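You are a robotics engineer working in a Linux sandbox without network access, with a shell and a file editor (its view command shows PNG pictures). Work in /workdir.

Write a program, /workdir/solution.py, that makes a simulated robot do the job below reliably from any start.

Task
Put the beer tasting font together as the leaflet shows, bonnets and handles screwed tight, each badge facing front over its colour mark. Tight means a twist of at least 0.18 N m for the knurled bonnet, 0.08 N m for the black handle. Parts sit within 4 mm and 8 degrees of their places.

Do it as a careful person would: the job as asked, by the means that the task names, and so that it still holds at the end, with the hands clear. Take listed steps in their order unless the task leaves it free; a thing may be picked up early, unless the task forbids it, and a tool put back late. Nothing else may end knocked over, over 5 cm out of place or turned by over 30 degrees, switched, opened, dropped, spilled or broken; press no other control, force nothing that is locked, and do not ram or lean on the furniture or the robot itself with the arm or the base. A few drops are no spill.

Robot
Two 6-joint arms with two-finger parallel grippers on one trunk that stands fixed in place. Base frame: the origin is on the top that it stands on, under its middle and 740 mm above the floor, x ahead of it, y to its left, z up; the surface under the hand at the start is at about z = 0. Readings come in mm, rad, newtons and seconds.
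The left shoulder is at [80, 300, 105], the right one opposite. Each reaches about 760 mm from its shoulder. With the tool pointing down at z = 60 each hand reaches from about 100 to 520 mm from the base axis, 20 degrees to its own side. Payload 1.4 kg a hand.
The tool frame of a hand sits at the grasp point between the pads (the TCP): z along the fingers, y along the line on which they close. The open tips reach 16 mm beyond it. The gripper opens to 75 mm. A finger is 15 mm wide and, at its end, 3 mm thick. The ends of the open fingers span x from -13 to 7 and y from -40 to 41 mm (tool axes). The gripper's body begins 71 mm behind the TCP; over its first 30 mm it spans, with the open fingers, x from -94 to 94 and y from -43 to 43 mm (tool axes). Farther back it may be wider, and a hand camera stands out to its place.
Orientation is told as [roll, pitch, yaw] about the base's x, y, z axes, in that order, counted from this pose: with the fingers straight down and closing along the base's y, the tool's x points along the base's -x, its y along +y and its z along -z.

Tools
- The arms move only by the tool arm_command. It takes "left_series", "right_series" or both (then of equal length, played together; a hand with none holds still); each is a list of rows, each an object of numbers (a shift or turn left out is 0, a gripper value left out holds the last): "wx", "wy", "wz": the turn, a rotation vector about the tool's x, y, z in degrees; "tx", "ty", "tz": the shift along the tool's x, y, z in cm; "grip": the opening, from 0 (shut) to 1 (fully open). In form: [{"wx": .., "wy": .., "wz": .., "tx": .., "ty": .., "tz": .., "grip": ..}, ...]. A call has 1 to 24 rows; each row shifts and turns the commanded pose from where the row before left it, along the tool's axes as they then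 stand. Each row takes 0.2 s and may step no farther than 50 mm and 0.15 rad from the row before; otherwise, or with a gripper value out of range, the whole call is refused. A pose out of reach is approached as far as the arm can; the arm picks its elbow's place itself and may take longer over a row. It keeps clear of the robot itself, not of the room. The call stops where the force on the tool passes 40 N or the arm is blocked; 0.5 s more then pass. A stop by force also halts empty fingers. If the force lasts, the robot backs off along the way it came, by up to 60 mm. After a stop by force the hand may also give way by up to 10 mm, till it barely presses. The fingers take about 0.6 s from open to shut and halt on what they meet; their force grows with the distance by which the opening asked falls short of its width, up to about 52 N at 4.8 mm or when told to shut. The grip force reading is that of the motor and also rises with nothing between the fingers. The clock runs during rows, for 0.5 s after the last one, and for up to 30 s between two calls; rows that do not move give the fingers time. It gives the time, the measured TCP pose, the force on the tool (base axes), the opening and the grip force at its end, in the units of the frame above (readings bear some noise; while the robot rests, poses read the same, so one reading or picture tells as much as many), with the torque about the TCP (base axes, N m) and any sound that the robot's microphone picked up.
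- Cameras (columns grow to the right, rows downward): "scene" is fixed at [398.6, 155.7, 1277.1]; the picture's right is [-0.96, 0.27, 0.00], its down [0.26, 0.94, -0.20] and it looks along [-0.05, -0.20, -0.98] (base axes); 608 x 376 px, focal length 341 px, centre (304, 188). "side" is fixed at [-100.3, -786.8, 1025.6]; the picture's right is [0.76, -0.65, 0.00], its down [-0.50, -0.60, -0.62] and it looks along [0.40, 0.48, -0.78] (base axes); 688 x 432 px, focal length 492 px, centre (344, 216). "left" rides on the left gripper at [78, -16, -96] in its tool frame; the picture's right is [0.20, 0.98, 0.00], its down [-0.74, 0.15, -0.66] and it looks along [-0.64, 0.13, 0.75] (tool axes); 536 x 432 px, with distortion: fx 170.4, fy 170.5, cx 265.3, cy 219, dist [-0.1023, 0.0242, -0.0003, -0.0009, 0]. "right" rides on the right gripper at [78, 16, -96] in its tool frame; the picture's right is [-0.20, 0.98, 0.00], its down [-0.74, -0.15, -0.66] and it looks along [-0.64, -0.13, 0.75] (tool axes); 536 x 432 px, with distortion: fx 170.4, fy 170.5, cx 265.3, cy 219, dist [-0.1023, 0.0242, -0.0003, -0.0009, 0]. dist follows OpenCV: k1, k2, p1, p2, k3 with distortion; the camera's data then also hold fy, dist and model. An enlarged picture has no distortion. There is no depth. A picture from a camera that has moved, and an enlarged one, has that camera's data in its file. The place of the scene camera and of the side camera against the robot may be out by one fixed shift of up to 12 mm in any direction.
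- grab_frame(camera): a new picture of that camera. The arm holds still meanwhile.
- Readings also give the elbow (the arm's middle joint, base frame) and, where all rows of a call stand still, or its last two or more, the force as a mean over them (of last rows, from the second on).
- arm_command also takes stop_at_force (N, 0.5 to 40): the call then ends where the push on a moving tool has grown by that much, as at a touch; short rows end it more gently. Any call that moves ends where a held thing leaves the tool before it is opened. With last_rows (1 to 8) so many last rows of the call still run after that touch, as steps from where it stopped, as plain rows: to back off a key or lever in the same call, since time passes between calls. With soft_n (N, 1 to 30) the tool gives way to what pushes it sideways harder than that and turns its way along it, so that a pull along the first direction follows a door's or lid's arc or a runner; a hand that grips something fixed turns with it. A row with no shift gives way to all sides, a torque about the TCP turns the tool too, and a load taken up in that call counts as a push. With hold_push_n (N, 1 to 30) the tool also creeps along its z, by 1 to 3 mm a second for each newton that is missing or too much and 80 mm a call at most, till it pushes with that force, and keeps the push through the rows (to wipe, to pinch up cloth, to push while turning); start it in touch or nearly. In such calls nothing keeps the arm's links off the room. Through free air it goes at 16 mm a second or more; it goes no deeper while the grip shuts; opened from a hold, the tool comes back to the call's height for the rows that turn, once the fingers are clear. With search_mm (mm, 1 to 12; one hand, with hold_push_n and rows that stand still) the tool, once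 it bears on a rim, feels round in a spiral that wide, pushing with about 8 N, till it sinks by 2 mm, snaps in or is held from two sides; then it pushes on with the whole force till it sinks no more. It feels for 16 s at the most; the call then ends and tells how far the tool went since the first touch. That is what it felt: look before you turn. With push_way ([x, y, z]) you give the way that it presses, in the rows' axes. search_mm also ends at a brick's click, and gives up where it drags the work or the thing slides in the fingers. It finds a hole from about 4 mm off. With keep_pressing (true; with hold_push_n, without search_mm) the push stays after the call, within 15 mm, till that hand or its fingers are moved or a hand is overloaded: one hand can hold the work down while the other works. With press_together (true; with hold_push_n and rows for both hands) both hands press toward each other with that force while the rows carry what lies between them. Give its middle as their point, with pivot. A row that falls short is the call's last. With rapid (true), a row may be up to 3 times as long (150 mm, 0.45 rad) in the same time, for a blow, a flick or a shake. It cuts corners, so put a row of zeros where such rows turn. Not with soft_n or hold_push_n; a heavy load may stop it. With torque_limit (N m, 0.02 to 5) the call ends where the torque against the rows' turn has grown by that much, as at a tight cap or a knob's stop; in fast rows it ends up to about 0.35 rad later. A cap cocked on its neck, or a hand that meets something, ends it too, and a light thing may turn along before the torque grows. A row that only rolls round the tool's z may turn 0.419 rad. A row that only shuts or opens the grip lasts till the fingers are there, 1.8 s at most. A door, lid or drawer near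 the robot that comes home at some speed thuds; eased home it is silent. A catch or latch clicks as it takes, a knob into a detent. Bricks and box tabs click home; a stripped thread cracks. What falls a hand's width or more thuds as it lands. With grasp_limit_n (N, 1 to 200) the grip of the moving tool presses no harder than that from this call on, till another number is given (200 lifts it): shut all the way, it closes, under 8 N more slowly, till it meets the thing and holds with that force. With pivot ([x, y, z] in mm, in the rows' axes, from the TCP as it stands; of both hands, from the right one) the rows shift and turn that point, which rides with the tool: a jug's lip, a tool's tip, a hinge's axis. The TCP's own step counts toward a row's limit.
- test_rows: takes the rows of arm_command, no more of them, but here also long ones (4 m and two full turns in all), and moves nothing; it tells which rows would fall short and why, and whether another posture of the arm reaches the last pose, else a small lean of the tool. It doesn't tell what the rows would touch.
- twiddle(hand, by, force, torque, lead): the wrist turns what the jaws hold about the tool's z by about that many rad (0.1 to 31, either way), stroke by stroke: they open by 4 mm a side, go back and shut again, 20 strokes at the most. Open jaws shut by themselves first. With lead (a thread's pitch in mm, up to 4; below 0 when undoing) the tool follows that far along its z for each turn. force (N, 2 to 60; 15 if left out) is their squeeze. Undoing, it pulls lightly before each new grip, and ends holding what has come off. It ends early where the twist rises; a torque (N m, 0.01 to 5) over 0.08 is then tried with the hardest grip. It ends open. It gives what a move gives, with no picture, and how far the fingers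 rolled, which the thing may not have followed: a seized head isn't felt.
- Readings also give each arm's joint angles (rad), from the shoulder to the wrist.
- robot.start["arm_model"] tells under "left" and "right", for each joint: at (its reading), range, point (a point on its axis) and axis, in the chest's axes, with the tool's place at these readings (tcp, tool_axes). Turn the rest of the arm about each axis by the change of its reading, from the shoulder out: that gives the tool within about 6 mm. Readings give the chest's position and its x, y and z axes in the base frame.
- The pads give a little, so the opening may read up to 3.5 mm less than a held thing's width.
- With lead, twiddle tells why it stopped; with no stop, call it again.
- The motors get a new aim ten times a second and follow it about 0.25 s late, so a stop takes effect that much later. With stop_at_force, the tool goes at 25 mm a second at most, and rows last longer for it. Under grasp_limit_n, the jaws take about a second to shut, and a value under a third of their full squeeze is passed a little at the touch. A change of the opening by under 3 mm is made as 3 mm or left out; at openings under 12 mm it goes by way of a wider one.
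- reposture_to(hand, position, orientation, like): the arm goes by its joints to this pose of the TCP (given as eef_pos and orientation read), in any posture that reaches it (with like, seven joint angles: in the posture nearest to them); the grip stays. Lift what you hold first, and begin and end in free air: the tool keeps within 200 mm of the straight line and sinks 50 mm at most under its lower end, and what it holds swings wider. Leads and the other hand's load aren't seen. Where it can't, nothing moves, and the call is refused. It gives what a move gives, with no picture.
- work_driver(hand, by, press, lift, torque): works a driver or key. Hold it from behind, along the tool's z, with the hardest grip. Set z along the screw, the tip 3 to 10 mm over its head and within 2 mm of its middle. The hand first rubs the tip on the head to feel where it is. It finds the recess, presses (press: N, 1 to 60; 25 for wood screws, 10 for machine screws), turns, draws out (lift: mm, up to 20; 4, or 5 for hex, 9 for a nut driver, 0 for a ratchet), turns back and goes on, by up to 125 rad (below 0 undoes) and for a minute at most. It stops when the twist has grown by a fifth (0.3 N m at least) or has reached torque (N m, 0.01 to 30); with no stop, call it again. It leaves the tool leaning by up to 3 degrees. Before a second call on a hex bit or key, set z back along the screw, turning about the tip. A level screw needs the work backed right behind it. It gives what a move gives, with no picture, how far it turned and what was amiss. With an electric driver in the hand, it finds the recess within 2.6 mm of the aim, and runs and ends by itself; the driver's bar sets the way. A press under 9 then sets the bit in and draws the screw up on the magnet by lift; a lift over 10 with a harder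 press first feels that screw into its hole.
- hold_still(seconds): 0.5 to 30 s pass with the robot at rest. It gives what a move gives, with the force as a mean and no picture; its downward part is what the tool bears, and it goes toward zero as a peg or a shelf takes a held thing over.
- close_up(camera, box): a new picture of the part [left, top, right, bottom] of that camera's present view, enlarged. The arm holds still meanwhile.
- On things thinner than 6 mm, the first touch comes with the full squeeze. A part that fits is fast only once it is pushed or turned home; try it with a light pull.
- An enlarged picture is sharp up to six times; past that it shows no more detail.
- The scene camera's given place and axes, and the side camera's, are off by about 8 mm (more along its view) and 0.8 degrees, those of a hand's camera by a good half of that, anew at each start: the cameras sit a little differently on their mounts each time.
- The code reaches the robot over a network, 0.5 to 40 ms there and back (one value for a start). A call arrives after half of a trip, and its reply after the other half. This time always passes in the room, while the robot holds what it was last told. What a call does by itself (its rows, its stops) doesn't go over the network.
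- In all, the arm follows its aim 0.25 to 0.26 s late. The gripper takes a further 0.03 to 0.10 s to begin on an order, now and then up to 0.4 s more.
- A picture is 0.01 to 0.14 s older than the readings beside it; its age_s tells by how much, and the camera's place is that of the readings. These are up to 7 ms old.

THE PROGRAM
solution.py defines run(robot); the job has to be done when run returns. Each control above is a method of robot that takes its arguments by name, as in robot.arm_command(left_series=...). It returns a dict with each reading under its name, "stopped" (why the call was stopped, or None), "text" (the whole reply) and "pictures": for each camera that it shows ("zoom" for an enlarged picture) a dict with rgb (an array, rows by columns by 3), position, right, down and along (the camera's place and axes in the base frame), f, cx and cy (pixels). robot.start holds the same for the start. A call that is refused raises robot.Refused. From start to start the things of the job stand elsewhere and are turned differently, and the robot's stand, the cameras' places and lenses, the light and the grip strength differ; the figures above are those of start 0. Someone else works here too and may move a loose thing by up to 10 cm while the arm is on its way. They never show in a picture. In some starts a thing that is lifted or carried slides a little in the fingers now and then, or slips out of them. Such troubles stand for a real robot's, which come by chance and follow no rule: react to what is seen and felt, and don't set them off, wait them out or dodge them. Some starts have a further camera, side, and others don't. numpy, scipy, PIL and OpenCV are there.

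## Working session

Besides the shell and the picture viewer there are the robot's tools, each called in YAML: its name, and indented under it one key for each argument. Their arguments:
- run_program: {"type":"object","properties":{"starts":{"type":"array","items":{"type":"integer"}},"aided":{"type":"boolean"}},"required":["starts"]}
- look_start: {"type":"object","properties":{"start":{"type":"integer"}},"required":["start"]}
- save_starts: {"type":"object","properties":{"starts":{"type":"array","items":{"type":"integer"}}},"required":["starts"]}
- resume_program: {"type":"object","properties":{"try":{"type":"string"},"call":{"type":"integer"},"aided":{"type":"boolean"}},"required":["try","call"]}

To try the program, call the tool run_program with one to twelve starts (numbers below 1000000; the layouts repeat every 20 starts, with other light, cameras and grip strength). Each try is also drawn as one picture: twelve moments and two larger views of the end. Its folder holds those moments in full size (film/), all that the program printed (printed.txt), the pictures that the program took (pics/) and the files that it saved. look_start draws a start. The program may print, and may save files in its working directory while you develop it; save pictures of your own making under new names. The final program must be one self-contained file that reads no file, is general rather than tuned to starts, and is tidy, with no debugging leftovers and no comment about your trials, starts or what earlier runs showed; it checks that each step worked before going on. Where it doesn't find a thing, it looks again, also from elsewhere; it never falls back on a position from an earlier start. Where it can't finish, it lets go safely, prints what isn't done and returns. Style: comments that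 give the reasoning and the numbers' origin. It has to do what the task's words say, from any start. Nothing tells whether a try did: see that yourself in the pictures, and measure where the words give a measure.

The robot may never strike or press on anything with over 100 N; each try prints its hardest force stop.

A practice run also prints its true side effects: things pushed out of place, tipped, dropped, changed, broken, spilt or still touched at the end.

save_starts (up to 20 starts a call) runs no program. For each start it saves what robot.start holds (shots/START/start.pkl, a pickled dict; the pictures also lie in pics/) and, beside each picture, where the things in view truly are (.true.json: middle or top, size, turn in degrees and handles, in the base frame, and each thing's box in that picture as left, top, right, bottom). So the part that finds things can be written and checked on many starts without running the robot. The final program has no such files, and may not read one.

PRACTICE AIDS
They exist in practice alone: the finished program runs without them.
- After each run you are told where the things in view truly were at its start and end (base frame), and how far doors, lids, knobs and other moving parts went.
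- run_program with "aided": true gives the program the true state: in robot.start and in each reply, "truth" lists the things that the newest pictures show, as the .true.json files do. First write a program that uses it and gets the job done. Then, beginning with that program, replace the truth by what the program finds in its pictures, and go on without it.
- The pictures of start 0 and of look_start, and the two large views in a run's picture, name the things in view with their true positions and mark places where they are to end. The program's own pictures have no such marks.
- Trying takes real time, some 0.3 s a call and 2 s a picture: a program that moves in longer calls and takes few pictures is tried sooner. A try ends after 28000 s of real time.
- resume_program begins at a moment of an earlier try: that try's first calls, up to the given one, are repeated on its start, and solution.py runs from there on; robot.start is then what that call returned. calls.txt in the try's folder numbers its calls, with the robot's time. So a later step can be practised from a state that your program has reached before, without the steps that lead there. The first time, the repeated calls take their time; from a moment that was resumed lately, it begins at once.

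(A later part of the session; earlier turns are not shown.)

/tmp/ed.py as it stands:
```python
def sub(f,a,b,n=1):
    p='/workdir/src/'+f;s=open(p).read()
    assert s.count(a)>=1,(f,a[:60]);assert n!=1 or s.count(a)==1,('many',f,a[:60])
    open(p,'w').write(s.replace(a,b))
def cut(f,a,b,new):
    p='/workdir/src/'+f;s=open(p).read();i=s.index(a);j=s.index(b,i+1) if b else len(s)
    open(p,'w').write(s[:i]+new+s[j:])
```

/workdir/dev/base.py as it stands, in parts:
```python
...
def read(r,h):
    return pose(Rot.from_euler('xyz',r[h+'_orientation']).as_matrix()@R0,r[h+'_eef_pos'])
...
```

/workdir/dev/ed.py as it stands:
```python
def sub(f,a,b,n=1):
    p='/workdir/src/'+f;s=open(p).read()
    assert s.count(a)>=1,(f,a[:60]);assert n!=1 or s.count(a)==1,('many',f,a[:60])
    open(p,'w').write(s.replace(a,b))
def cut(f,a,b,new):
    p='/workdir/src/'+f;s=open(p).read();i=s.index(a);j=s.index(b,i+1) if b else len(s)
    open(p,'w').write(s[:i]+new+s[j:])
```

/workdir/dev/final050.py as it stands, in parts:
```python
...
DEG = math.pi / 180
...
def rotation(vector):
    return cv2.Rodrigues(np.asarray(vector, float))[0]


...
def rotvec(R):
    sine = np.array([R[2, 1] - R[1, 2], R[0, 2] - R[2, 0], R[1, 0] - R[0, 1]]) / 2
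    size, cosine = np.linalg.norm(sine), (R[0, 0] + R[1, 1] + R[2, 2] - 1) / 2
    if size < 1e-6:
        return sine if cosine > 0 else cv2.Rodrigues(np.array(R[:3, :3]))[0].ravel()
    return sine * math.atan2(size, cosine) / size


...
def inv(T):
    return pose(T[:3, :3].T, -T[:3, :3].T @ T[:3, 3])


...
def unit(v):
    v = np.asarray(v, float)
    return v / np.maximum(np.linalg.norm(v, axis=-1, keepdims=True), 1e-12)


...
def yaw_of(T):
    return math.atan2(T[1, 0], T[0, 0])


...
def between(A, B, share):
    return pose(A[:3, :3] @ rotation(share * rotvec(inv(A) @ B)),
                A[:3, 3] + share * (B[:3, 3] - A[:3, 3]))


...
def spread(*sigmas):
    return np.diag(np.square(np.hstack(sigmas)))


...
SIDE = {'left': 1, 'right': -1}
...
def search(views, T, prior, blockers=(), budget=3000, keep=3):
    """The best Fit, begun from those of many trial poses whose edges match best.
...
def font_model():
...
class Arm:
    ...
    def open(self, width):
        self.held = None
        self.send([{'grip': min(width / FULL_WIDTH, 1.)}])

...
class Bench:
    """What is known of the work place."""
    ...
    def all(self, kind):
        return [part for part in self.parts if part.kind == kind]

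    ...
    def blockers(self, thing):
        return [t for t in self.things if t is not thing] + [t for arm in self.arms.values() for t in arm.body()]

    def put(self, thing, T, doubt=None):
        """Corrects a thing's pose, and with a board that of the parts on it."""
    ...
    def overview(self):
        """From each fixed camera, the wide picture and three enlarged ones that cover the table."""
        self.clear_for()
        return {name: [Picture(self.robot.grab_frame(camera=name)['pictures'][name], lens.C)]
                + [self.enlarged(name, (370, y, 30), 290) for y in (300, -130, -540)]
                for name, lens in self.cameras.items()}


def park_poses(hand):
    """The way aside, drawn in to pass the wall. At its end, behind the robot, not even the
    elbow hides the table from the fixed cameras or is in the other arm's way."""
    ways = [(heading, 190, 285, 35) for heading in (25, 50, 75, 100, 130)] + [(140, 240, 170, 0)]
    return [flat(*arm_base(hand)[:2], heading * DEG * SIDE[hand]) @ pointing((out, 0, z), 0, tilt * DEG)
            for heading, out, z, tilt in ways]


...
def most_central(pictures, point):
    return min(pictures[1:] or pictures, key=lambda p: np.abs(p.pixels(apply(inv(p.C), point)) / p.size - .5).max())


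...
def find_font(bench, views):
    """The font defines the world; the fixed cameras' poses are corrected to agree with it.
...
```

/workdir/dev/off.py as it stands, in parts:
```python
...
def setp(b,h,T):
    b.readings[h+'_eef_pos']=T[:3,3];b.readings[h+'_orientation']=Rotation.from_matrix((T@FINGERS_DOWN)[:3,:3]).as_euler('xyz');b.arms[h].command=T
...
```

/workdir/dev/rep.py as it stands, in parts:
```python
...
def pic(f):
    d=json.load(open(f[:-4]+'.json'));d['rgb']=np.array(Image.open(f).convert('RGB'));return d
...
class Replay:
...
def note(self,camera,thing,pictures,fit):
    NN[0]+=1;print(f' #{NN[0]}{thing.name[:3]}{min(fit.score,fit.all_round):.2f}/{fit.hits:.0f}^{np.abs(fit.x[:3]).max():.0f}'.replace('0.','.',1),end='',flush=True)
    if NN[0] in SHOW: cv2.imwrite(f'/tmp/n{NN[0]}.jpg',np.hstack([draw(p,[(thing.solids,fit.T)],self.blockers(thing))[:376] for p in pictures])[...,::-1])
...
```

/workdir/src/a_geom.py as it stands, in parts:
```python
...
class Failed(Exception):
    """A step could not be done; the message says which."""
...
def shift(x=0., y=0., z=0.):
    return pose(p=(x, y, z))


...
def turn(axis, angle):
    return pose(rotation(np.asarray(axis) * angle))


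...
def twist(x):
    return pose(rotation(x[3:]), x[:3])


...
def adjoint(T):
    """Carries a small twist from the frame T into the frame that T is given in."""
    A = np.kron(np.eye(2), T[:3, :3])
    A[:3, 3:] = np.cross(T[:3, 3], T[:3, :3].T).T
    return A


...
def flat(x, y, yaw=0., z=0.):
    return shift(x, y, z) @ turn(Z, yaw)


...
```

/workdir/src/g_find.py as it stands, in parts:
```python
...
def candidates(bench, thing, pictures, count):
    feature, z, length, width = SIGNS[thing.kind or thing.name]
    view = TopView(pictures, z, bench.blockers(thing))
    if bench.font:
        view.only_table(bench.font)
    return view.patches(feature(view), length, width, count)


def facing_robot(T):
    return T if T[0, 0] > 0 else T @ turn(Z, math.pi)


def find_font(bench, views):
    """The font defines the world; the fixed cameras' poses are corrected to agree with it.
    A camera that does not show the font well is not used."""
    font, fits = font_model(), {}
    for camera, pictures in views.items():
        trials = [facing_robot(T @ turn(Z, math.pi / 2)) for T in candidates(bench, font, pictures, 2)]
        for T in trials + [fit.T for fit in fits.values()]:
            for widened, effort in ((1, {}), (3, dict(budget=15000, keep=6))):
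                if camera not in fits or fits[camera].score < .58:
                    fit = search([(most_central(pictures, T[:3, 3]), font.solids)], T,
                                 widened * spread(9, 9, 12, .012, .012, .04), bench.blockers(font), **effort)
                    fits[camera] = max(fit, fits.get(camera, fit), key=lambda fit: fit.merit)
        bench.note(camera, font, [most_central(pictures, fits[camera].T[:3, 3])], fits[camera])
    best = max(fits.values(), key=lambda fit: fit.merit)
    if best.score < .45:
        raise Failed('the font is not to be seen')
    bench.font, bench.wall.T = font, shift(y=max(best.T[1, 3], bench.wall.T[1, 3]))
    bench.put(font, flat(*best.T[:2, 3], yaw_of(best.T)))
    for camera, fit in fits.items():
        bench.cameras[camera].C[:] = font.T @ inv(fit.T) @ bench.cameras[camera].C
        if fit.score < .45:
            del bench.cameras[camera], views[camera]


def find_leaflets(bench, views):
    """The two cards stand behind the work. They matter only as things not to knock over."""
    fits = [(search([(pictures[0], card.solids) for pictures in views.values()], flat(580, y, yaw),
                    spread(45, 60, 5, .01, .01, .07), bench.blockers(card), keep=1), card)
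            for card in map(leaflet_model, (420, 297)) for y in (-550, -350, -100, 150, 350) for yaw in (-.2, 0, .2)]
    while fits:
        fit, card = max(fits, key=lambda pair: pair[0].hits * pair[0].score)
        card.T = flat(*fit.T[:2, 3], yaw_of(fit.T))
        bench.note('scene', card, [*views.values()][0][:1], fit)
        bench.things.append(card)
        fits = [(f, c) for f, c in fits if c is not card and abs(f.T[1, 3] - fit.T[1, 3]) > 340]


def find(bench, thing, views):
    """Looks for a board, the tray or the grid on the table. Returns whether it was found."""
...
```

```bash
cd /workdir; cat > dev/q2.py <<'E'
exec(open('/workdir/dev/rep.py').read())
import sys
Bench.note=lambda *a:None
runs={}
for d in sorted(glob.glob('/workdir/runs/*_start*')):
    n=int(d.split('/')[-1][:3]);k=int(d.split('start')[-1])
    if n>=36 and os.path.exists(d+'/pics/009_zoom.png') and os.path.exists(d+'/pics/007_scene.png'): runs[k]=d.split('/')[-1]
part=int(sys.argv[1]);out=[]
for k in sorted(runs)[part::2]:
    r=Replay(runs[k]);r.calls=None;b=r.b=Bench(r)
    r.d='/workdir/runs/'+runs[k];r.pics=sorted([f for f in glob.glob(r.d+'/pics/*.png') if '/000_' not in f],key=lambda f:int(f.split('/')[-1].split('_')[0]))[:8]
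    r.start['pictures']={f.split('_')[-1][:-4]:pic(f) for f in sorted(glob.glob(r.d+'/pics/000_*.png'),key=lambda f:'side' in f)}
    b=r.b=Bench(r)
    for h in SIDE: setp(b,h,park_poses(h)[-1])
    views=b.overview()
    C0={n:c.C.copy() for n,c in b.cameras.items()}
    try: find_font(b,views)
    except Failed as e: print(k,e);continue
    font=b.font;line=f'{k:4d} L{k%20:2d} old {font.T[:2,3].round(0)} {yaw_of(font.T)/DEG:.1f}'
    res={'k':k,'old':font.T.copy()}
    for n,ps in views.items():
        p=most_central(ps,font.T[:3,3])
        f0=search([(p,font.solids)],font.T,spread(2,2,6,.003,.003,.005),b.blockers(font))
        f=search([(p,font.solids)],font.T,spread(5,5,12,.035,.035,.01),b.blockers(font),budget=8000,keep=5)
        T=C0[n]@inv(p.C)@f.T    # font in the nominal frame
        up=T[:3,2];R=rotation(unit(np.cross(up,Z))*math.asin(np.linalg.norm(np.cross(up,Z))))
        c=C0[n][:3,3];pos=c+R@(T[:3,3]-c)
        line+=f' | {n} {f0.score:.2f}>{f.score:.2f} tilt {(rotvec(R)/DEG)[:2].round(1)} nom {T[:3,3].round(0)} new {pos.round(0)}'
        res[n]=(T,c,f.score,f.cov)
    print(line,flush=True);out.append(res)
pickle.dump(out,open(f'/tmp/q2_{part}.pkl','wb'))
E
export OMP_NUM_THREADS=1 OPENBLAS_NUM_THREADS=1; time (timeout 280 python dev/q2.py 0 > /tmp/o1 2>&1 & timeout 280 python dev/q2.py 1 > /tmp/o2 2>&1; wait); cat /tmp/o1 /tmp/o2 | sort -k2.2,3n | cut -c1-200
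```

```text
   0 L 0 old [ 435. -160.] -0.5 | scene 0.79>0.80 tilt [-0.6  0.4] nom [ 442. -142.    9.] new [ 434. -154.   11.] | side 0.87>0.87 tilt [ 0.2 -0.2] nom [ 435. -160.    8.] new [ 438. -157.   11.]
   4 L 4 old [ 427. -156.] 0.2 | scene 0.74>0.75 tilt [ 0.4 -0.2] nom [ 429. -158.   29.] new [ 433. -149.   29.] | side 0.77>0.78 tilt [ 0.7 -0.5] nom [ 427. -155.   -8.] new [ 431. -150.    8.]
   5 L 5 old [ 454. -132.] 0.2 | scene 0.79>0.80 tilt [-0.2  0.6] nom [ 468. -143.    4.] new [ 455. -147.    1.] | side 0.79>0.79 tilt [-0.3  0.6] nom [ 454. -131.   14.] new [ 448. -134.    3.]
   6 L 6 old [ 401. -112.] -0.3 | scene 0.80>0.80 tilt [ 0.  -0.9] nom [ 379. -112.    7.] new [ 398. -111.    7.] | side 0.79>0.80 tilt [0.4 0.2] nom [ 402. -112.    7.] new [ 400. -109.   11.]
   7 L 7 old [406. -96.] 0.4 | scene 0.74>0.77 tilt [-0.6 -0.7] nom [364. -89.  -4.] new [ 379. -102.   -4.] | side 0.83>0.84 tilt [-0.1  0.1] nom [405. -96.   5.] new [402. -99.   4.]
   8 L 8 old [442. -43.] 0.4 | scene 0.77>0.78 tilt [-0.7 -0.3] nom [442. -43.  -2.] new [445. -51.   1.] | side 0.78>0.79 tilt [-0.2  0.2] nom [445. -51.   9.] new [444. -53.   4.]
   9 L 9 old [ 447. -150.] -0.7 | scene 0.70>0.76 tilt [ 0.  -1.2] nom [ 408. -162.   -7.] new [ 435. -161.  -12.] | side 0.82>0.82 tilt [-0.4 -0.1] nom [ 447. -150.   -3.] new [ 448. -159.   -4.]
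  10 L10 old [ 388. -111.] 0.2 | scene 0.80>0.80 tilt [-0.1  0.1] nom [ 393. -105.   14.] new [ 392. -106.   14.] | side 0.82>0.82 tilt [0.5 0.4] nom [ 388. -112.    3.] new [ 385. -108.    9.]
  13 L13 old [438. -54.] -0.6 | scene 0.89>0.90 tilt [-0.2 -0.4] nom [436. -53.   7.] new [448. -58.  13.] | side 0.75>0.77 tilt [ 0.4 -0.3] nom [455. -49.   1.] new [457. -46.  11.]
  14 L14 old [ 451. -140.] 0.2 | scene 0.72>0.80 tilt [-0.3  0.5] nom [ 461. -141.   -7.] new [ 450. -147.   -8.] | side 0.81>0.82 tilt [-0.1 -0.2] nom [ 450. -142.    3.] new [ 451. -143.    3.]
  15 L15 old [452. -11.] -0.5 | scene 0.78>0.78 tilt [-0.2 -0.1] nom [451. -11.   6.] new [453. -16.   7.] | side 0.86>0.87 tilt [0.3 0. ] nom [449. -13.  -4.] new [449.  -8.   2.]
  17 L17 old [ 443. -143.] -0.0 | scene 0.81>0.81 tilt [ 0.1 -0.5] nom [ 427. -141.   14.] new [ 432. -140.   18.] | side 0.81>0.83 tilt [0.2 0.4] nom [ 445. -141.   11.] new [ 440. -139.    9.]
  18 L18 old [335. -92.] 0.3 | scene 0.83>0.82 tilt [-0.4 -0.4] nom [335. -92.  -1.] new [ 346. -102.   -2.] | side 0.90>0.90 tilt [-0.2 -0.1] nom [ 352. -103.    6.] new [ 354. -107.    4.]
  24 L 4 old [ 451. -137.] 0.0 | scene 0.77>0.78 tilt [-0.5  0. ] nom [ 451. -137.    7.] new [ 451. -148.    7.] | side 0.72>0.74 tilt [-0.1 -0.3] nom [ 442. -159.    8.] new [ 446. -161.    8.]
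  28 L 8 old [436. -63.] -0.3 | scene 0.81>0.81 tilt [ 0.4 -0.1] nom [442. -60.   2.] new [445. -51.   2.] | side 0.87>0.87 tilt [ 0.1 -0.3] nom [435. -63.  15.] new [441. -61.  19.]
  33 L13 old [416. -74.] -0.8 | scene 0.84>0.85 tilt [ 0.3 -1. ] nom [416. -74.  -1.] new [437. -68.   6.] | side 0.56>0.61 tilt [ 0.6 -0.5] nom [424. -62.  19.] new [430. -56.  34.]
  34 L14 old [ 474. -154.] -0.2 | scene 0.79>0.80 tilt [0.  0.4] nom [ 473. -154.    8.] new [ 464. -154.    4.] | side 0.74>0.76 tilt [ 0.5 -0.1] nom [ 461. -154.    0.] new [ 462. -150.   12.]
  41 L 1 old [ 439. -152.] -0.2 | scene 0.75>0.76 tilt [ 0.1 -0.6] nom [ 430. -147.   -8.] new [ 443. -145.   -4.] | side 0.77>0.78 tilt [0.4 0.4] nom [ 439. -153.    5.] new [ 437. -150.    9.]
  44 L 4 old [ 451. -152.] 0.3 | scene 0.76>0.77 tilt [-0.6 -0.2] nom [ 448. -143.    4.] new [ 453. -156.    5.] | side 0.83>0.83 tilt [-0.2  0.5] nom [ 451. -154.   12.] new [ 446. -156.    3.]
  46 L 6 old [392. -85.] 0.4 | scene 0.75>0.77 tilt [-0.6 -0.4] nom [392. -85.  -3.] new [399. -99.   3.] | side 0.75>0.77 tilt [-0.2 -0.6] nom [ 396. -102.   -8.] new [ 401. -104.   -2.]
  52 L12 old [ 445. -150.] 0.3 | scene 0.74>0.75 tilt [-0.2 -0.1] nom [ 435. -143.    3.] new [ 436. -146.    4.] | side 0.83>0.83 tilt [0.5 0.6] nom [ 445. -151.    2.] new [ 439. -145.    2.]
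  53 L13 old [459. -52.] 0.4 | scene 0.80>0.81 tilt [0.3 0.1] nom [458. -53.  10.] new [455. -47.   8.] | side 0.78>0.79 tilt [ 0.4 -0.1] nom [449. -48.  -2.] new [450. -45.   5.]
  54 L14 old [ 432. -134.] 0.0 | scene 0.75>0.74 tilt [0.2 0.2] nom [ 446. -154.   12.] new [ 443. -149.   12.] | side 0.76>0.78 tilt [ 0.2 -0.3] nom [ 433. -132.    6.] new [ 435. -131.   12.]
  55 L15 old [466.   6.] 0.4 | scene 0.78>0.80 tilt [-0.   0.5] nom [467.   6.  -8.] new [453.   5. -13.] | side 0.80>0.81 tilt [-0.3  0.1] nom [454.  11.   2.] new [454.   8.  -5.]
  57 L17 old [ 442. -152.] 0.3 | scene 0.79>0.80 tilt [-0.1  0.3] nom [ 446. -153.   -0.] new [ 439. -156.   -0.] | side 0.83>0.83 tilt [0.2 0. ] nom [ 442. -152.    5.] new [ 442. -148.    7.]
  62 L 2 old [ 436. -250.] 0.2 | scene 0.77>0.77 tilt [ 0.1 -0.5] nom [ 427. -253.    8.] new [ 438. -250.    8.] | side 0.81>0.81 tilt [ 0.  -0.1] nom [ 436. -250.    3.] new [ 439. -249.    4.]
  63 L 3 old [ 462. -160.] -0.5 | scene 0.77>0.79 tilt [-0.2 -1. ] nom [ 429. -149.    3.] new [ 451. -153.    7.] | side 0.73>0.73 tilt [0.  0.1] nom [ 462. -160.    8.] new [ 462. -160.    7.]
  65 L 5 old [ 458. -144.] 0.8 | scene 0.73>0.77 tilt [-0.9 -0.8] nom [ 438. -128.   -1.] new [ 455. -147.    9.] | side 0.81>0.86 tilt [0.3 0.2] nom [ 459. -146.    3.] new [ 457. -143.    5.]
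  67 L 7 old [382. -87.] 0.4 | scene 0.75>0.76 tilt [-0.5  0.6] nom [395. -82.  19.] new [390. -87.  15.] | side 0.80>0.81 tilt [-0.1  0. ] nom [381. -88.  14.] new [381. -88.  13.]
  68 L 8 old [447. -57.] -0.2 | scene 0.78>0.78 tilt [ 0.2 -0.9] nom [418. -45.  11.] new [438. -39.  17.] | side 0.90>0.90 tilt [-0.   0.1] nom [448. -57.  12.] new [447. -57.  10.]
  69 L 9 old [ 458. -144.] -0.3 | scene 0.76>0.76 tilt [-0.2  0.4] nom [ 464. -142.    6.] new [ 456. -147.    6.] | side 0.92>0.93 tilt [0.  0.3] nom [ 458. -143.   11.] new [ 452. -142.    8.]
  70 L10 old [ 395. -121.] 0.2 | scene 0.75>0.75 tilt [ 0.3 -0.6] nom [ 391. -119.   19.] new [ 404. -113.   18.] | side 0.79>0.83 tilt [ 0.4 -0.2] nom [ 396. -118.    2.] new [ 400. -112.   11.]
  71 L11 old [405. -42.] 1.2 | scene 0.79>0.79 tilt [0.5 0.1] nom [405. -42.   5.] new [405. -36.   4.] | side 0.74>0.75 tilt [ 0.2 -0.4] nom [410. -46.   2.] new [413. -44.  10.]
  75 L15 old [445.   8.] 0.5 | scene 0.77>0.78 tilt [-0.4 -0.5] nom [444.   8.   5.] new [456.  -2.   9.] | side 0.80>0.81 tilt [-0.1  0.1] nom [445.  13.  12.] new [445.  12.  10.]
  76 L16 old [459. -54.] 0.6 | scene 0.80>0.80 tilt [0.4 0. ] nom [459. -54.   2.] new [459. -51.   1.] | side 0.77>0.77 tilt [-0.   0.4] nom [458. -49.  11.] new [455. -50.   9.]
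  78 L18 old [345. -82.] -0.4 | scene 0.79>0.82 tilt [-0.6 -0.2] nom [344. -81.  14.] new [349. -96.  10.] | side 0.79>0.79 tilt [-0.  -0.5] nom [ 326. -102.    5.] new [ 333. -102.   10.]
  79 L19 old [ 452. -112.] -0.4 | scene 0.81>0.81 tilt [-0.1 -0.4] nom [ 441. -106.   -4.] new [ 449. -108.    0.] | side 0.85>0.85 tilt [ 0.2 -0.1] nom [ 453. -112.   -5.] new [ 454. -109.    1.]
  80 L 0 old [ 440. -156.] -0.2 | scene 0.71>0.75 tilt [0.4 0.1] nom [ 445. -173.    8.] new [ 443. -165.    8.] | side 0.79>0.80 tilt [0.2 0.5] nom [ 441. -155.   13.] new [ 437. -154.   10.]
  81 L 1 old [ 465. -146.] -0.6 | scene 0.76>0.76 tilt [-0.4  0.3] nom [ 455. -134.    8.] new [ 448. -143.   10.] | side 0.89>0.89 tilt [-0.1  0.3] nom [ 464. -146.    5.] new [ 457. -149.    2.]
  84 L 4 old [ 443. -165.] -0.3 | scene 0.74>0.74 tilt [ 0.6 -0.3] nom [ 443. -165.   -0.] new [ 451. -152.    3.] | side 0.69>0.72 tilt [0.  0.4] nom [ 444. -150.   13.] new [ 440. -150.    9.]
  86 L 6 old [ 385. -110.] -0.6 | scene 0.75>0.76 tilt [ 0.1 -0.4] nom [ 384. -110.   14.] new [ 392. -108.   17.] | side 0.58>0.59 tilt [ 0.6 -0.1] nom [ 384. -106.    4.] new [ 384. -101.   15.]
  87 L 7 old [406. -86.] -0.2 | scene 0.78>0.79 tilt [-0.5  0.6] nom [412. -83.   4.] new [398. -93.   5.] | side 0.88>0.89 tilt [-0.6  0. ] nom [405. -86.   6.] new [405. -96.  10.]
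  91 L11 old [398. -30.] -0.5 | scene 0.81>0.82 tilt [-0.4  0.3] nom [398. -30.  12.] new [391. -39.  12.] | side 0.60>0.61 tilt [-0.   0.7] nom [392. -28.  -2.] new [387. -29. -13.]
  92 L12 old [ 463. -173.] -0.4 | scene 0.79>0.80 tilt [0.5 0.4] nom [ 463. -173.    5.] new [ 453. -162.   -1.] | side 0.86>0.87 tilt [ 0. -0.] nom [ 452. -159.   14.] new [ 452. -159.   15.]
  93 L13 old [457. -48.] 0.8 | scene 0.85>0.85 tilt [-0.1  0.1] nom [456. -48.   5.] new [453. -52.   4.] | side 0.74>0.76 tilt [-0.1 -0.2] nom [441. -47.  -2.] new [442. -48.  -1.]
  94 L14 old [ 447. -130.] 0.3 | scene 0.81>0.81 tilt [-0.6  0.1] nom [ 447. -130.    1.] new [ 445. -142.    2.] | side 0.71>0.74 tilt [ 0.4 -0.1] nom [ 439. -138.    0.] new [ 440. -134.    9.]
  95 L15 old [442.   2.] 0.7 | scene 0.74>0.76 tilt [-0.2 -0.8] nom [442.   2.   1.] new [459.  -2.   7.] | side 0.81>0.83 tilt [-0.3 -0.2] nom [453. -11.   9.] new [455. -13.  10.]
  97 L17 old [ 445. -164.] -0.6 | scene 0.80>0.80 tilt [ 0.5 -0.2] nom [ 445. -165.   -1.] new [ 450. -153.    2.] | side 0.79>0.79 tilt [ 0.1 -0.1] nom [ 434. -137.    5.] new [ 435. -136.    8.]
  99 L19 old [ 453. -100.] -0.4 | scene 0.83>0.83 tilt [0.2 0.1] nom [ 453. -100.   14.] new [452. -98.  14.] | side 0.71>0.72 tilt [0.3 0.2] nom [453. -97.   6.] new [452. -94.  11.]
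 102 L 2 old [ 451. -250.] 0.2 | scene 0.77>0.78 tilt [ 0.3 -0.5] nom [ 435. -269.    4.] new [ 447. -262.    2.] | side 0.77>0.78 tilt [-0.1 -0.1] nom [ 450. -250.   11.] new [ 451. -252.   12.]
 103 L 3 old [ 459. -157.] -0.1 | scene 0.81>0.82 tilt [-0.1  0.6] nom [ 461. -158.  -12.] new [ 447. -161.  -16.] | side 0.82>0.83 tilt [-0.1 -0.3] nom [ 430. -136.    7.] new [ 433. -137.    8.]
 105 L 5 old [ 449. -129.] 0.2 | scene 0.79>0.79 tilt [-0.2  0.1] nom [ 445. -130.   -7.] new [ 443. -133.   -7.] | side 0.88>0.88 tilt [-0.  0.] nom [ 450. -129.    5.] new [ 449. -129.    3.]
 108 L 8 old [435. -58.] -0.1 | scene 0.78>0.78 tilt [ 0.1 -0. ] nom [434. -58.   2.] new [436. -56.   3.] | side 0.76>0.79 tilt [ 0.2 -0.1] nom [440. -41.   3.] new [440. -39.   8.]
 109 L 9 old [ 440. -153.] 0.0 | scene 0.76>0.79 tilt [-0.4 -0.5] nom [ 433. -136.   17.] new [ 445. -145.   13.] | side 0.83>0.84 tilt [ 0.3 -0.2] nom [ 439. -154.   12.] new [ 443. -148.   14.]
 110 L10 old [388. -90.] 0.1 | scene 0.81>0.84 tilt [0.3 0.7] nom [409. -97.  11.] new [395. -91.   5.] | side 0.84>0.84 tilt [-0.1  0.1] nom [388. -90.   6.] new [387. -90.   4.]
 113 L13 old [471. -43.] -0.1 | scene 0.80>0.80 tilt [0.  0.4] nom [471. -43.  10.] new [461. -42.   7.] | side 0.76>0.77 tilt [0.  0.4] nom [467. -52.   8.] new [464. -52.   2.]
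 116 L16 old [450. -61.] 0.9 | scene 0.82>0.82 tilt [-0.1  0.1] nom [450. -61.  -0.] new [447. -63.  -1.] | side 0.79>0.80 tilt [0.3 0.2] nom [459. -59.   5.] new [457. -56.   6.]
 117 L17 old [ 452. -157.] 0.1 | scene 0.78>0.78 tilt [ 0.1 -0.3] nom [ 426. -163.   -1.] new [ 433. -161.   -1.] | side 0.89>0.89 tilt [0.1 0.4] nom [ 453. -156.    8.] new [ 444. -155.    3.]
 118 L18 old [ 349. -101.] 0.6 | scene 0.80>0.81 tilt [-0.4 -0.6] nom [347. -92.  17.] new [ 364. -103.   14.] | side 0.85>0.88 tilt [-0.  -0.1] nom [ 346. -104.    5.] new [ 349. -105.    6.]
 124 L 4 old [ 441. -151.] -0.5 | scene 0.75>0.76 tilt [0.5 0.5] nom [ 457. -154.    1.] new [ 445. -144.    1.] | side 0.85>0.86 tilt [-0.1  0. ] nom [ 441. -152.   10.] new [ 441. -153.    9.]
 125 L 5 old [ 459. -164.] 0.4 | scene 0.71>0.75 tilt [0.9 0.1] nom [ 458. -165.    5.] new [ 455. -145.    2.] | side 0.86>0.87 tilt [ 0.3 -0.2] nom [ 430. -141.    6.] new [ 432. -139.   13.]
 126 L 6 old [ 418. -102.] 0.3 | scene 0.74>0.76 tilt [0.1 0.1] nom [ 417. -102.   18.] new [415. -99.  18.] | side 0.75>0.78 tilt [-0.3  0.1] nom [408. -95.  11.] new [407. -96.   7.]
 128 L 8 old [454. -56.] 0.1 | scene 0.79>0.80 tilt [0.5 0.6] nom [454. -56.  11.] new [447. -51.   4.] | side 0.79>0.79 tilt [0.5 0.1] nom [449. -60.   5.] new [448. -56.  11.]
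 129 L 9 old [ 438. -154.] -0.2 | scene 0.79>0.79 tilt [ 0.1 -0.3] nom [ 438. -156.   10.] new [ 444. -155.   12.] | side 0.89>0.89 tilt [ 0.  -0.3] nom [ 438. -154.   -0.] new [ 441. -154.    4.]
 131 L11 old [391. -62.] -0.6 | scene 0.69>0.71 tilt [-0.1  1. ] nom [419. -50.  -7.] new [398. -53.  -4.] | side 0.82>0.82 tilt [-0.2 -0.2] nom [390. -61.   9.] new [395. -65.  11.]
 134 L14 old [ 443. -151.] -0.1 | scene 0.77>0.79 tilt [ 0.5 -0.2] nom [ 440. -160.   11.] new [ 446. -150.   11.] | side 0.85>0.85 tilt [0.3 0.1] nom [ 444. -150.    0.] new [ 443. -148.    3.]
 137 L17 old [ 443. -151.] 0.1 | scene 0.87>0.88 tilt [-0.  -0.5] nom [ 442. -152.   -3.] new [ 453. -154.    2.] | side 0.81>0.81 tilt [-0.2 -0.1] nom [ 443. -145.   15.] new [ 444. -147.   13.]
 138 L18 old [ 372. -173.] 2.4 | scene 0.62>0.63 tilt [-0.1 -0.6] nom [ 372. -173.   14.] new [ 384. -175.   15.]
 140 L 0 old [ 458. -157.] -0.1 | scene 0.80>0.80 tilt [ 0.1 -0.3] nom [ 444. -158.    8.] new [ 447. -157.   10.] | side 0.84>0.86 tilt [0.4 0.6] nom [ 459. -156.   14.] new [ 453. -152.   14.]
 141 L 1 old [ 451. -155.] 0.2 | scene 0.81>0.84 tilt [-0.3 -0.6] nom [ 447. -154.    4.] new [ 457. -159.    8.] | side 0.83>0.84 tilt [ 0.1 -0. ] nom [ 451. -156.    7.] new [ 451. -155.    8.]
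 145 L 5 old [ 448. -134.] 0.0 | scene 0.78>0.84 tilt [-0.8  0.1] nom [ 443. -120.    8.] new [ 441. -137.   10.] | side 0.85>0.86 tilt [-0.   0.3] nom [ 447. -136.    8.] new [ 445. -136.    5.]
 147 L 7 old [ 382. -100.] 0.1 | scene 0.77>0.78 tilt [-0.1 -0.2] nom [ 383. -100.   11.] new [ 385. -100.   13.] | side 0.77>0.77 tilt [0.2 0.1] nom [ 382. -100.    6.] new [381. -95.   7.]
 149 L 9 old [ 444. -151.] 0.3 | scene 0.81>0.82 tilt [ 0.  -0.6] nom [ 436. -155.    7.] new [ 449. -155.    5.] | side 0.83>0.86 tilt [ 0.1 -0.2] nom [ 442. -154.    5.] new [ 446. -152.    8.]
real	3m51.217s
user	7m25.896s
sys	0m3.821s
```

```bash
cd /workdir; grep -n "def pose\|def rotation\|def adjoint\|def turn\|def spread\|def lean_of" -A6 src/a_geom.py | head -60; python3 - <<'E'
exec(open('/workdir/dev/ed.py').read())
cut('g_find.py','def find_font','def find_leaflets','''def levelled(T, eye):
    """What a camera at eye sees at T, turned about that eye till it stands upright on the table."""
    T = shift(*eye) @ twist(np.r_[0, 0, 0, np.cross(T[:3, 2], Z)]) @ shift(*-eye) @ T
    return flat(*T[:2, 3], yaw_of(T))


def find_font(bench, views):
    """The font defines the world; the fixed cameras' poses are corrected to agree with it.
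    A camera's error in tilt, which shifts things by 2 cm a degree, shows as a lean of the font.
    A camera that does not show the font well is not used."""
    font, fits, places, about_taps = font_model(), {}, {}, adjoint(shift(z=180))
    for camera, pictures in views.items():
        def attempt(T, prior, **effort):
            fit = search([(most_central(pictures, T[:3, 3]), font.solids)], T, prior, bench.blockers(font), **effort)
            fits[camera] = max(fit, fits.get(camera, fit), key=lambda fit: fit.merit)

        trials = [facing_robot(T @ turn(Z, math.pi / 2)) for T in candidates(bench, font, pictures, 2)]
        for T in trials + list(places.values()):
            for widened, effort in ((1, {}), (3, dict(budget=15000, keep=6))):
                if camera not in fits or fits[camera].score < .58:
                    attempt(T, widened * spread(9, 9, 12, .012, .012, .04), **effort)
        attempt(fits[camera].T, about_taps @ spread(1.5, 1.5, 10, .035, .035, .005) @ about_taps.T, budget=8000, keep=5)
        places[camera] = levelled(fits[camera].T, pictures[0].C[:3, 3])
        bench.note(camera, font, [most_central(pictures, fits[camera].T[:3, 3])], fits[camera])
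    best = max(fits, key=lambda camera: fits[camera].merit)
    if fits[best].score < .45:
        raise Failed('the font is not to be seen')
    bench.font, bench.wall.T = font, shift(y=max(places[best][1, 3], bench.wall.T[1, 3]))
    bench.put(font, places[best])
    for camera, fit in fits.items():
        bench.cameras[camera].C[:] = font.T @ inv(fit.T) @ bench.cameras[camera].C
        if fit.score < .45:
            del bench.cameras[camera], views[camera]


''')
E
cat > dev/q1.py <<'E'
exec(open('/workdir/dev/rep.py').read())
import sys
for run in sys.argv[1:]:
    r=Replay(run);r.calls=None;b=r.b=Bench(r);NN[0]=0
    for h in SIDE: setp(b,h,park_poses(h)[-1])
    views=b.overview();C0={n:c.C.copy() for n,c in b.cameras.items()}
    print(run,end='');t=time.time()
    find_font(b,views)
    print(' ->',b.font.T[:2,3].round(0),round(yaw_of(b.font.T)/DEG,1),[(n,(c.C[:3,3]-C0[n][:3,3]).round(0),(rotvec(c.C[:3,:3]@C0[n][:3,:3].T)/DEG).round(1)) for n,c in b.cameras.items()],round(time.time()-t))
    if '138' in run:
        for thing in b.boards + b.all('tray') + b.all('grid'):
            find(b, thing, views); print(thing.name, thing.T[:2,3].round(0), round(yaw_of(thing.T)/DEG,1))
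E
export OMP_NUM_THREADS=1 OPENBLAS_NUM_THREADS=1; python dev/q1.py 050_start138 050_start125 050_start131 050_start145 050_start147 050_start149 > /tmp/o1 2>&1 & python dev/q1.py 050_start128 050_start129 050_start134 050_start137 047_start118 047_start126 047_start113 >/tmp/o2 2>&1; wait; cat /tmp/o1 /tmp/o2
```

```text
40:def pose(R=np.eye(3), p=(0, 0, 0)):
41-    T = np.eye(4)
42-    T[:3, :3], T[:3, 3] = R, p
43-    return T
44-
45-
46-def shift(x=0., y=0., z=0.):
--
50:def rotation(vector):
51-    return cv2.Rodrigues(np.asarray(vector, float))[0]
52-
53-
54:def turn(axis, angle):
55-    return pose(rotation(np.asarray(axis) * angle))
56-
57-
58-def rotvec(R):
59-    sine = np.array([R[2, 1] - R[1, 2], R[0, 2] - R[2, 0], R[1, 0] - R[0, 1]]) / 2
60-    size, cosine = np.linalg.norm(sine), (R[0, 0] + R[1, 1] + R[2, 2] - 1) / 2
--
82:def adjoint(T):
83-    """Carries a small twist from the frame T into the frame that T is given in."""
84-    A = np.kron(np.eye(2), T[:3, :3])
85-    A[:3, 3:] = np.cross(T[:3, 3], T[:3, :3].T).T
86-    return A
87-
88-
--
107:def lean_of(T):
108-    return math.acos(np.clip(T[2, 2], -1, 1))
109-
110-
111-def between(A, B, share):
112-    return pose(A[:3, :3] @ rotation(share * rotvec(inv(A) @ B)),
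113-                A[:3, 3] + share * (B[:3, 3] - A[:3, 3]))
--
121:def spread(*sigmas):
122-    return np.diag(np.square(np.hstack(sigmas)))
123-
124-
125-def lattice(*axes):
126-    """All combinations of steps; an axis is (reach, step), or 0 to stay put."""
127-    steps = [np.arange(-round(a[0] / a[1]), round(a[0] / a[1]) + 1) * a[1] if a else [0.]
050_start138 #1fon.65/294^11 #2fon.81/225^0 -> [ 382. -113.] 2.5 [('scene', array([-0., -0., -4.]), array([ 3.3, -0.4, -0. ])), ('side', array([ 65., -50.,  -8.]), array([-0.2, -0.1,  2.6]))] 6
 #3par.78/176^1parts board [269. 160.] -12.1
 #4han.50/143^1handle board [ 374. -384.] 0.0
 #5tra.91/91^1tray [292. 361.] 10.5
 #6gri.71/217^14grid [ 328. -541.] -7.4
050_start125 #1fon.71/339^1 #2fon.85/439^0 -> [ 433. -138.] 0.4 [('scene', array([-28.,  14.,  -2.]), array([ 0.6, -0.1,  0. ])), ('side', array([ -0.,  -0., -12.]), array([ 0.3, -0.2, -0. ]))] 6
050_start131 #1fon.70/298^1 #2fon.82/447^1 -> [398. -66.] -0.6 [('scene', array([-13., -21.,   7.]), array([ 0.1,  0.3, -0.6])), ('side', array([ -0.,   0., -11.]), array([-0.2, -0.3,  0. ]))] 4
050_start145 #1fon.78/375^1 #2fon.85/438^0 -> [ 445. -136.] -0.0 [('scene', array([-2., -6., -7.]), array([-0.4, -0.1,  0. ])), ('side', array([ 0., -0., -6.]), array([ 0. ,  0.2, -0. ]))] 6
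050_start147 #1fon.76/368^0 #2fon.73/369^5 -> [ 385. -100.] -0.5 [('scene', array([ -0.,   0., -13.]), array([-0.1, -0.2,  0. ])), ('side', array([ 2., -6., -6.]), array([ 0.2,  0. , -0.6]))] 4
050_start149 #1fon.77/343^0 #2fon.82/450^1 -> [ 451. -150.] 0.2 [('scene', array([ 3.,  6., -4.]), array([ 0. , -0.6,  0.3])), ('side', array([-0., -0., -6.]), array([ 0.1, -0.4, -0. ]))] 4
050_start128 #1fon.79/378^0 #2fon.77/334^1 -> [448. -51.] 0.1 [('scene', array([ 0., -0., -4.]), array([0.5, 0.6, 0. ])), ('side', array([-5.,  8., -9.]), array([ 0.3, -0. , -0.3]))] 6
050_start129 #1fon.75/360^1 #2fon.88/461^0 -> [ 442. -154.] -0.2 [('scene', array([ -4.,   5., -12.]), array([ 0.1, -0.4, -0.5])), ('side', array([-0., -0., -3.]), array([ 0. , -0.3,  0. ]))] 6
050_start134 #1fon.78/366^1 #2fon.85/435^3 -> [ 444. -148.] -0.0 [('scene', array([ -3.,   4., -11.]), array([ 0.4, -0.3, -0.1])), ('side', array([ 0., -0., -2.]), array([0.2, 0.1, 0. ]))] 6
050_start137 #1fon.87/412^1 #2fon.80/420^0 -> [ 456. -152.] 0.0 [('scene', array([-0.,  0., -1.]), array([-0. , -0.6,  0. ])), ('side', array([ 19.,  -9., -13.]), array([-0.2, -0.2,  0.5]))] 6
047_start118 #1fon.79/348^3 #2fon.85/456^1 -> [ 355. -102.] 0.5 [('scene', array([ -4.,  -4., -12.]), array([-0.3, -0.7,  0.9])), ('side', array([-0.,  0., -5.]), array([-0. , -0.4,  0. ]))] 5
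047_start126 #1fon.74/346^3 #2fon.70/101^1 -> [ 423. -100.] 0.3 [('scene', array([ -0.,  -0., -18.]), array([ 0.1, -0.3, -0. ])), ('side', array([  8., -10., -14.]), array([-0.1, -0.4,  0.1]))] 5
047_start113 #1fon.80/365^1 #2fon.77/330^0 -> [464. -42.] -0.0 [('scene', array([ 0., -0., -6.]), array([0. , 0.3, 0. ])), ('side', array([-0.,  9., -4.]), array([ 0. ,  0.3, -0. ]))] 6
```

View /workdir/runs/050_start129/film.png

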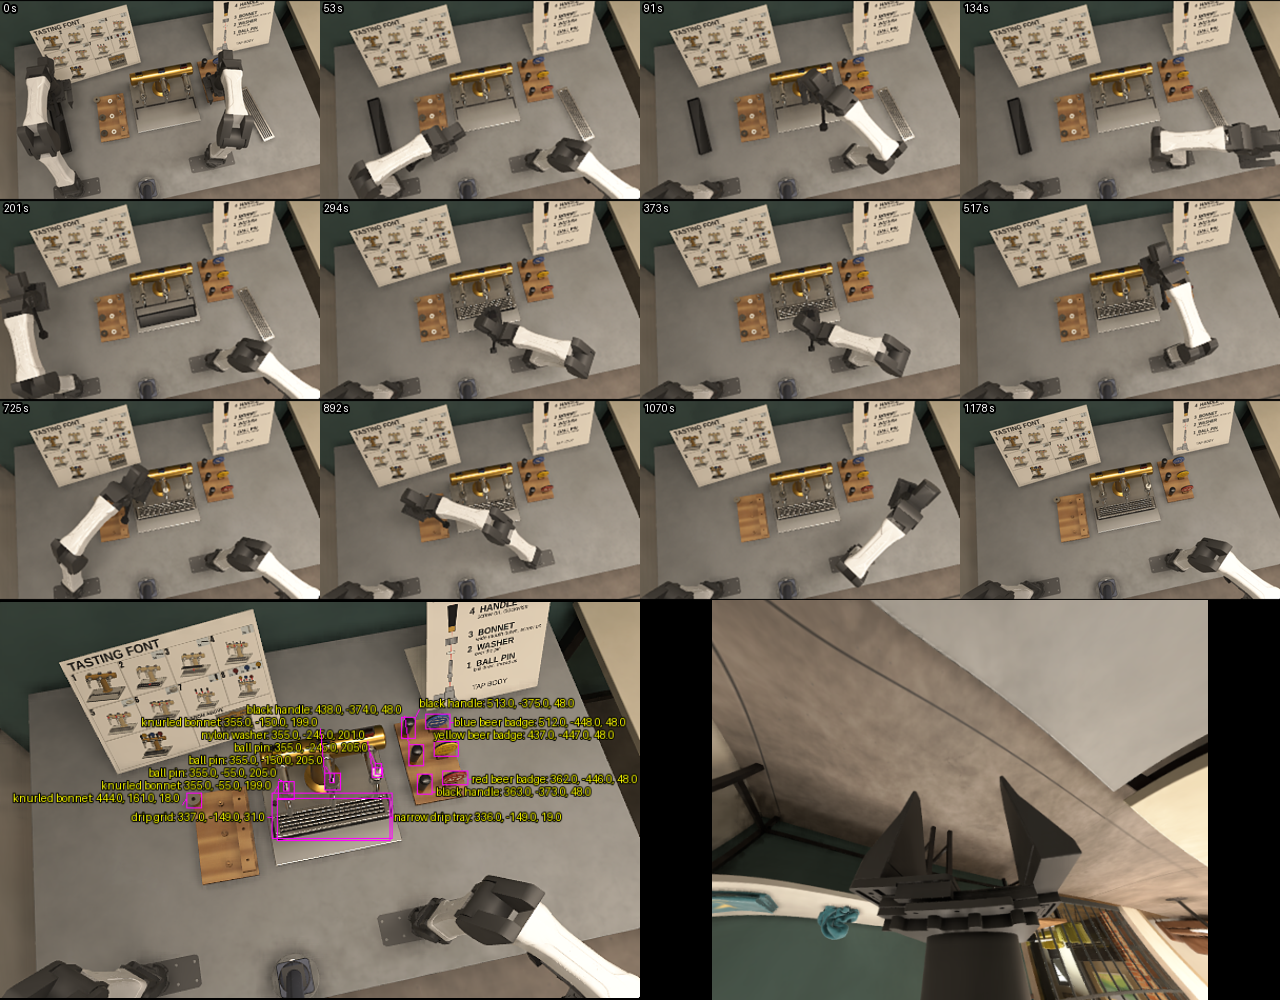

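```bash
cd /workdir; python3 - <<'E'
exec(open('/workdir/dev/ed.py').read())
sub('g_find.py',"""    best = max(fits, key=lambda camera: fits[camera].merit)
    if fits[best].score < .45:
        raise Failed('the font is not to be seen')
    bench.font, bench.wall.T = font, shift(y=max(places[best][1, 3], bench.wall.T[1, 3]))
    bench.put(font, places[best])
""","""    best = max(fits, key=lambda camera: fits[camera].merit)
    if fits[best].score < .45:
        raise Failed('the font is not to be seen')
    # The two cameras err independently, so where both fit well the truth is likeliest halfway.
    good = [places[camera] for camera in fits if camera == best or fits[camera].score > .65]
    bench.font = font
    bench.put(font, between(good[0], good[-1], .5))
    bench.wall.T = shift(y=max(font.T[1, 3], bench.wall.T[1, 3]))
""")
E
cat src/h_plan.py; tail -32 runs/050_start129/calls.txt | tr '\n' ';'; ls runs/050_start129/pics/*.png | sed 's/.*\///' | sort -n | tail -12 | tr '\n' ' '; python3 - <<'E'
from PIL import Image
import glob
fs=sorted(glob.glob('/workdir/runs/050_start129/pics/*.png'),key=lambda f:int(f.split('/')[-1].split('_')[0]))[-8:]
W=Image.new('RGB',(1600,666))
for i,n in enumerate(fs):
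    im=Image.open(n).rotate(180); im.thumbnail((400,333)); W.paste(im,((i%4)*400,(i//4)*333))
W.save('/tmp/m.png')
E
```

```text
# ======================================================================== choosing grasps

class Grasp:
    """The tool's pose G in a part's axes, the width held there, the opening to come with,
    the squeeze (N), and what speaks against it. Fingers that come askew turn the part as they
    shut, and then hold it as in the grasp square."""

    def __init__(self, G, width, opening, force, cost, square=None):
        self.G, self.width, self.opening, self.force, self.cost = G, width, opening, force, cost
        self.square = square or self


def cornered(point, heading, tilt):
    """The tilted tool with the lowest corner of its fingertips at the point."""
    return pointing(point, heading, tilt) @ shift(*-PAD_CORNER)


# Round parts are held from the side, since the wrist cannot point straight down as high up as
# the taps. Opening, squeeze, and ways to hold: the tilts (degrees from the axis; below 0 with the
# hand upside down), the height of the fingertips' corner, how far it reaches past the axis, the
# width there, and the cost. The later ways serve for parts that lie on the table.
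ROUND = {'pin': (30, 20, [((35, 45, 55), 40, 1.5, 7.8, 0), ((60, 70), 42, -1, 7.8, .5),
                          ((80, 90, 105), 42, 3, 7.8, .5), ((-70, -90, -110), 48, 2, 7.8, 1)]),
         'washer': (38, 15, [((35, 45, 55), -1.5, .5, 20.9, 0), ((25, 35, 40), .9, .5, 20.9, .5)]),
         'bonnet': (50, 25, [((30, 37, 45, 55), 3, 2, 31.2, 0), ((60, 75, 90), 1.5, 5, 31.2, .5)]),
         'handle': (44, 25, [((45, 52, 60), 50, 7, 26.3, 0), ((60, 66, 72), 52, 5, 26.3, .3),
                             ((80, 90, 105), 56, 8, 26.5, .5), ((70, 90, 105, 120), 32, 7, 23.2, .7),
                             ((-70, -90, -110, -125), 52, 7, 24.3, 1)])}


# Further ways that only serve to get a part out of a tight spot. For rods: the height, how far
# the fingertips reach past the axis (a groove leaves little room), and the width.
ROUGH = {'washer': [((1, 12, 22), .9, 6, 20.9, 1)], 'bonnet': [((1, 15), 5, 6, 31.2, 1), ((105, 120), 1.5, 8, 31.2, 1)],
         'handle': [((1, 15, 30), 58, 6, 26.3, 1)]}
DISC = shift(z=47)      # the middle of a badge
RODS = {'pin': ((20, 4, 13.4), (45, 2.5, 7.8)), 'handle': ((61, 7, 26), (62, .5, 26), (34, 5, 21.5))}


def round_grasps(kind, ways):
    opening, force, _ = ROUND[kind]
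    return [Grasp(shift(z=height) @ turn(X, math.pi * (tilt < 0)) @ cornered((past, 0, 0), 0, abs(tilt) * DEG),
                  width, opening, force, cost) for tilts, height, past, width, cost in ways for tilt in tilts]


def rough_grasps(kind):
    """More ways to hold a part; those across a rod also askew, with the jaws opened wider."""
    if kind == 'badge':
        # Lying on either face, by the rim. Leaning to the wings' side, the hand can stand it up.
        return list_grasps(kind) + [
            Grasp(DISC @ turn(Y, face * 90 * DEG) @ pointing((0, 0, -2), heading * DEG, tilt * DEG)
                  @ shift(6 if tilt < 0 else -7, 0, -16), 58, 72, 40, 1)
            for face in (1, -1) for heading in range(0, 360, 15) for tilt in (-35, -28, -20, 1, 25)]
    ways = [((side * tilt,), height, past - 13 * max(math.cos(tilt * DEG), 0), width, 1 + (past < 1))
            for height, past, width in RODS.get(kind, ()) for tilt in (42, 55, 72, 90, 108, 128) for side in (1, -1)]
    across_rod = round_grasps(kind, ways) if ways else []
    askew = [Grasp(g.G @ turn(Z, skew), g.width, g.opening + 25 * abs(skew), g.force, g.cost + 2 * abs(skew), g)
             for g in across_rod for skew in (-.8, -.4, .4, .8)]
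    return list_grasps(kind) + (round_grasps(kind, ROUGH[kind]) if kind in ROUGH else []) + across_rod + askew


@functools.lru_cache(maxsize=None)
def list_grasps(kind):
    if kind in ROUND:
        return round_grasps(kind, ROUND[kind][2])
    if kind == 'badge':
        # By the rim and slanted, so that the camera passes between the handles, which leaves
        # only some 10 degrees of choice; or by the faces.
        rims = [Grasp(DISC @ turn(X, roll * DEG) @ pointing((0, 0, 0), 0, tilt * DEG) @ shift(-2, 0, -9.5),
                      58, 70, 30, 0) for roll in range(-55, 56, 5) for tilt in range(0, 56, 5)]
        return rims + [Grasp(DISC @ pointing((0, 0, 0), way * 90 * DEG, tilt * DEG) @ shift(z=-6), 8, 32, 30, .1)
                       for way in (1, -1) for tilt in (1, 10, 25, 40, 50)]
    if kind == 'tray':
        return [Grasp(cornered((x, way * 26.7, 8), 0, tilt * DEG), 2, 26, 50, x / 100)
                for way in (1, -1) for x in (0, 9, 18) for tilt in (5, 12, 16, 20, 27, 35)]
    return [Grasp(cornered((x, 0, 6.5), 0, tilt * DEG), 55.6, 68, 60, abs(x) / 300)
            for x, tilt in ((20, 0), (17, 5), (-47, 20), (49, 20), (-30, 35), (-38, 28), (0, 10))]


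def symmetries(kind):
    """The turns about its own z that leave a part as it was."""
    count = 24 if kind in ROUND else 1 if kind == 'badge' else 2
    return [turn(Z, 2 * math.pi * k / count) for k in range(count)]


def way_off(part, T, tool):
    """The shift, as steep as the jaws allow, that takes open fingers off a part at T."""
    outline, way = part_outline(part), unit(Z - tool[2, 1] * tool[:3, 1])
    depth = ((apply(T, outline[:, :3]) - apply(tool, PAD_CORNER)) @ way + outline[:, 3]).max()
    return shift(*way * max(depth + 10, 25))


class Stop:
    """A pose T in which a part is picked up or put down. It comes and goes along the direction
    way, and is free of what holds it from the distance entry on. Once down, it is led through
    the poses then before it is let go. slack is as in Arm.ease."""

    def __init__(self, part, T, entry=0., way=Z, then=(), slack=0.):
        self.part, self.T, self.entry, self.way, self.then, self.slack = part, T, entry, way, then, slack
        self.known = {}

    def best(self, arm, grasp):
        """The ease of the grasp here, and the part's pose among its likes that gives it."""
        if (arm, grasp) not in self.known:
            options = [(-1., self.T)]
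            for T in (self.T @ S for S in symmetries(self.part.kind)):
                tool = T @ grasp.G
                if tool[2, 2] < .4 and joint_room(solve_joints(arm.hand, tool)) > -.1:
                    lift = shift(*self.way * (self.entry + 6))
                    poses = [tool, way_off(self.part, T, tool) @ tool, lift @ tool]
                    ease = arm.ease(poses, grasp.opening, self.part, slack=self.slack)
                    if ease > 0:
                        # A clear view counts much, a straight wrist a little.
                        view = arm.in_view(self.part, T, poses[1]) * arm.in_view(self.part, lift @ T, poses[2])
                        ease *= .1 + .9 * view
                        ease *= 1 - .05 * np.abs(arm.posture.joints(tool)[4:]).sum()
                    options.append((ease, T))
            self.known[arm, grasp] = max(options, key=lambda option: option[0])
        return self.known[arm, grasp]


class Carry:
    """One way to take a part from one stop to another."""

    def __init__(self, arm, grasp, start, end):
        self.arm, self.grasp, self.start, self.end = arm, grasp, start, end
        self.ease, self.start_T = start.best(arm, grasp)
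        if self.ease > 0:
            other, self.end_T = end.best(arm, grasp.square)
            self.ease = min(self.ease, other)
        self.merit = self.ease / (1 + 4 * grasp.cost)

    def tool(self, height):
        """The tool's pose that has the held part so high over its place."""
        return shift(*self.end.way * height) @ self.end_T @ inv(self.arm.grip)

    def height(self):
        return (self.end.part.T[:3, 3] - self.end_T[:3, 3]) @ self.end.way


def best_carry(bench, grasps, start, end):
    carries = (Carry(arm, grasp, start, end) for arm in bench.arms.values() for grasp in grasps)
    return max((carry for carry in carries if carry.ease > 0), key=lambda carry: carry.merit, default=None)
740 1096.2 s close_up;741 1104.3 s arm_command;742 1106.3 s arm_command;743 1108.6 s arm_command;744 1108.6 s grab_frame;745 1108.6 s close_up;746 1108.6 s close_up;747 1108.6 s close_up;748 1108.6 s grab_frame;749 1108.7 s close_up;750 1108.7 s close_up;751 1108.7 s close_up;752 1111.6 s arm_command;753 1112.5 s arm_command;754 1114.8 s arm_command;755 1117.1 s arm_command;756 1122.9 s arm_command;757 1127.4 s arm_command;758 1127.4 s grab_frame;759 1127.4 s close_up;760 1128.5 s close_up;761 1131.4 s close_up;762 1134.5 s close_up;763 1137.6 s close_up;764 1140.5 s close_up;765 1148.4 s arm_command;766 1150.1 s arm_command;767 1150.2 s grab_frame;768 1150.2 s close_up;769 1152.2 s close_up;770 1175.5 s arm_command;771 1177.8 s arm_command;802_zoom.png 803_zoom.png 810_right.png 811_zoom.png 812_zoom.png 813_zoom.png 814_zoom.png 815_zoom.png 816_zoom.png 819_right.png 820_zoom.png 821_zoom.png 
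```

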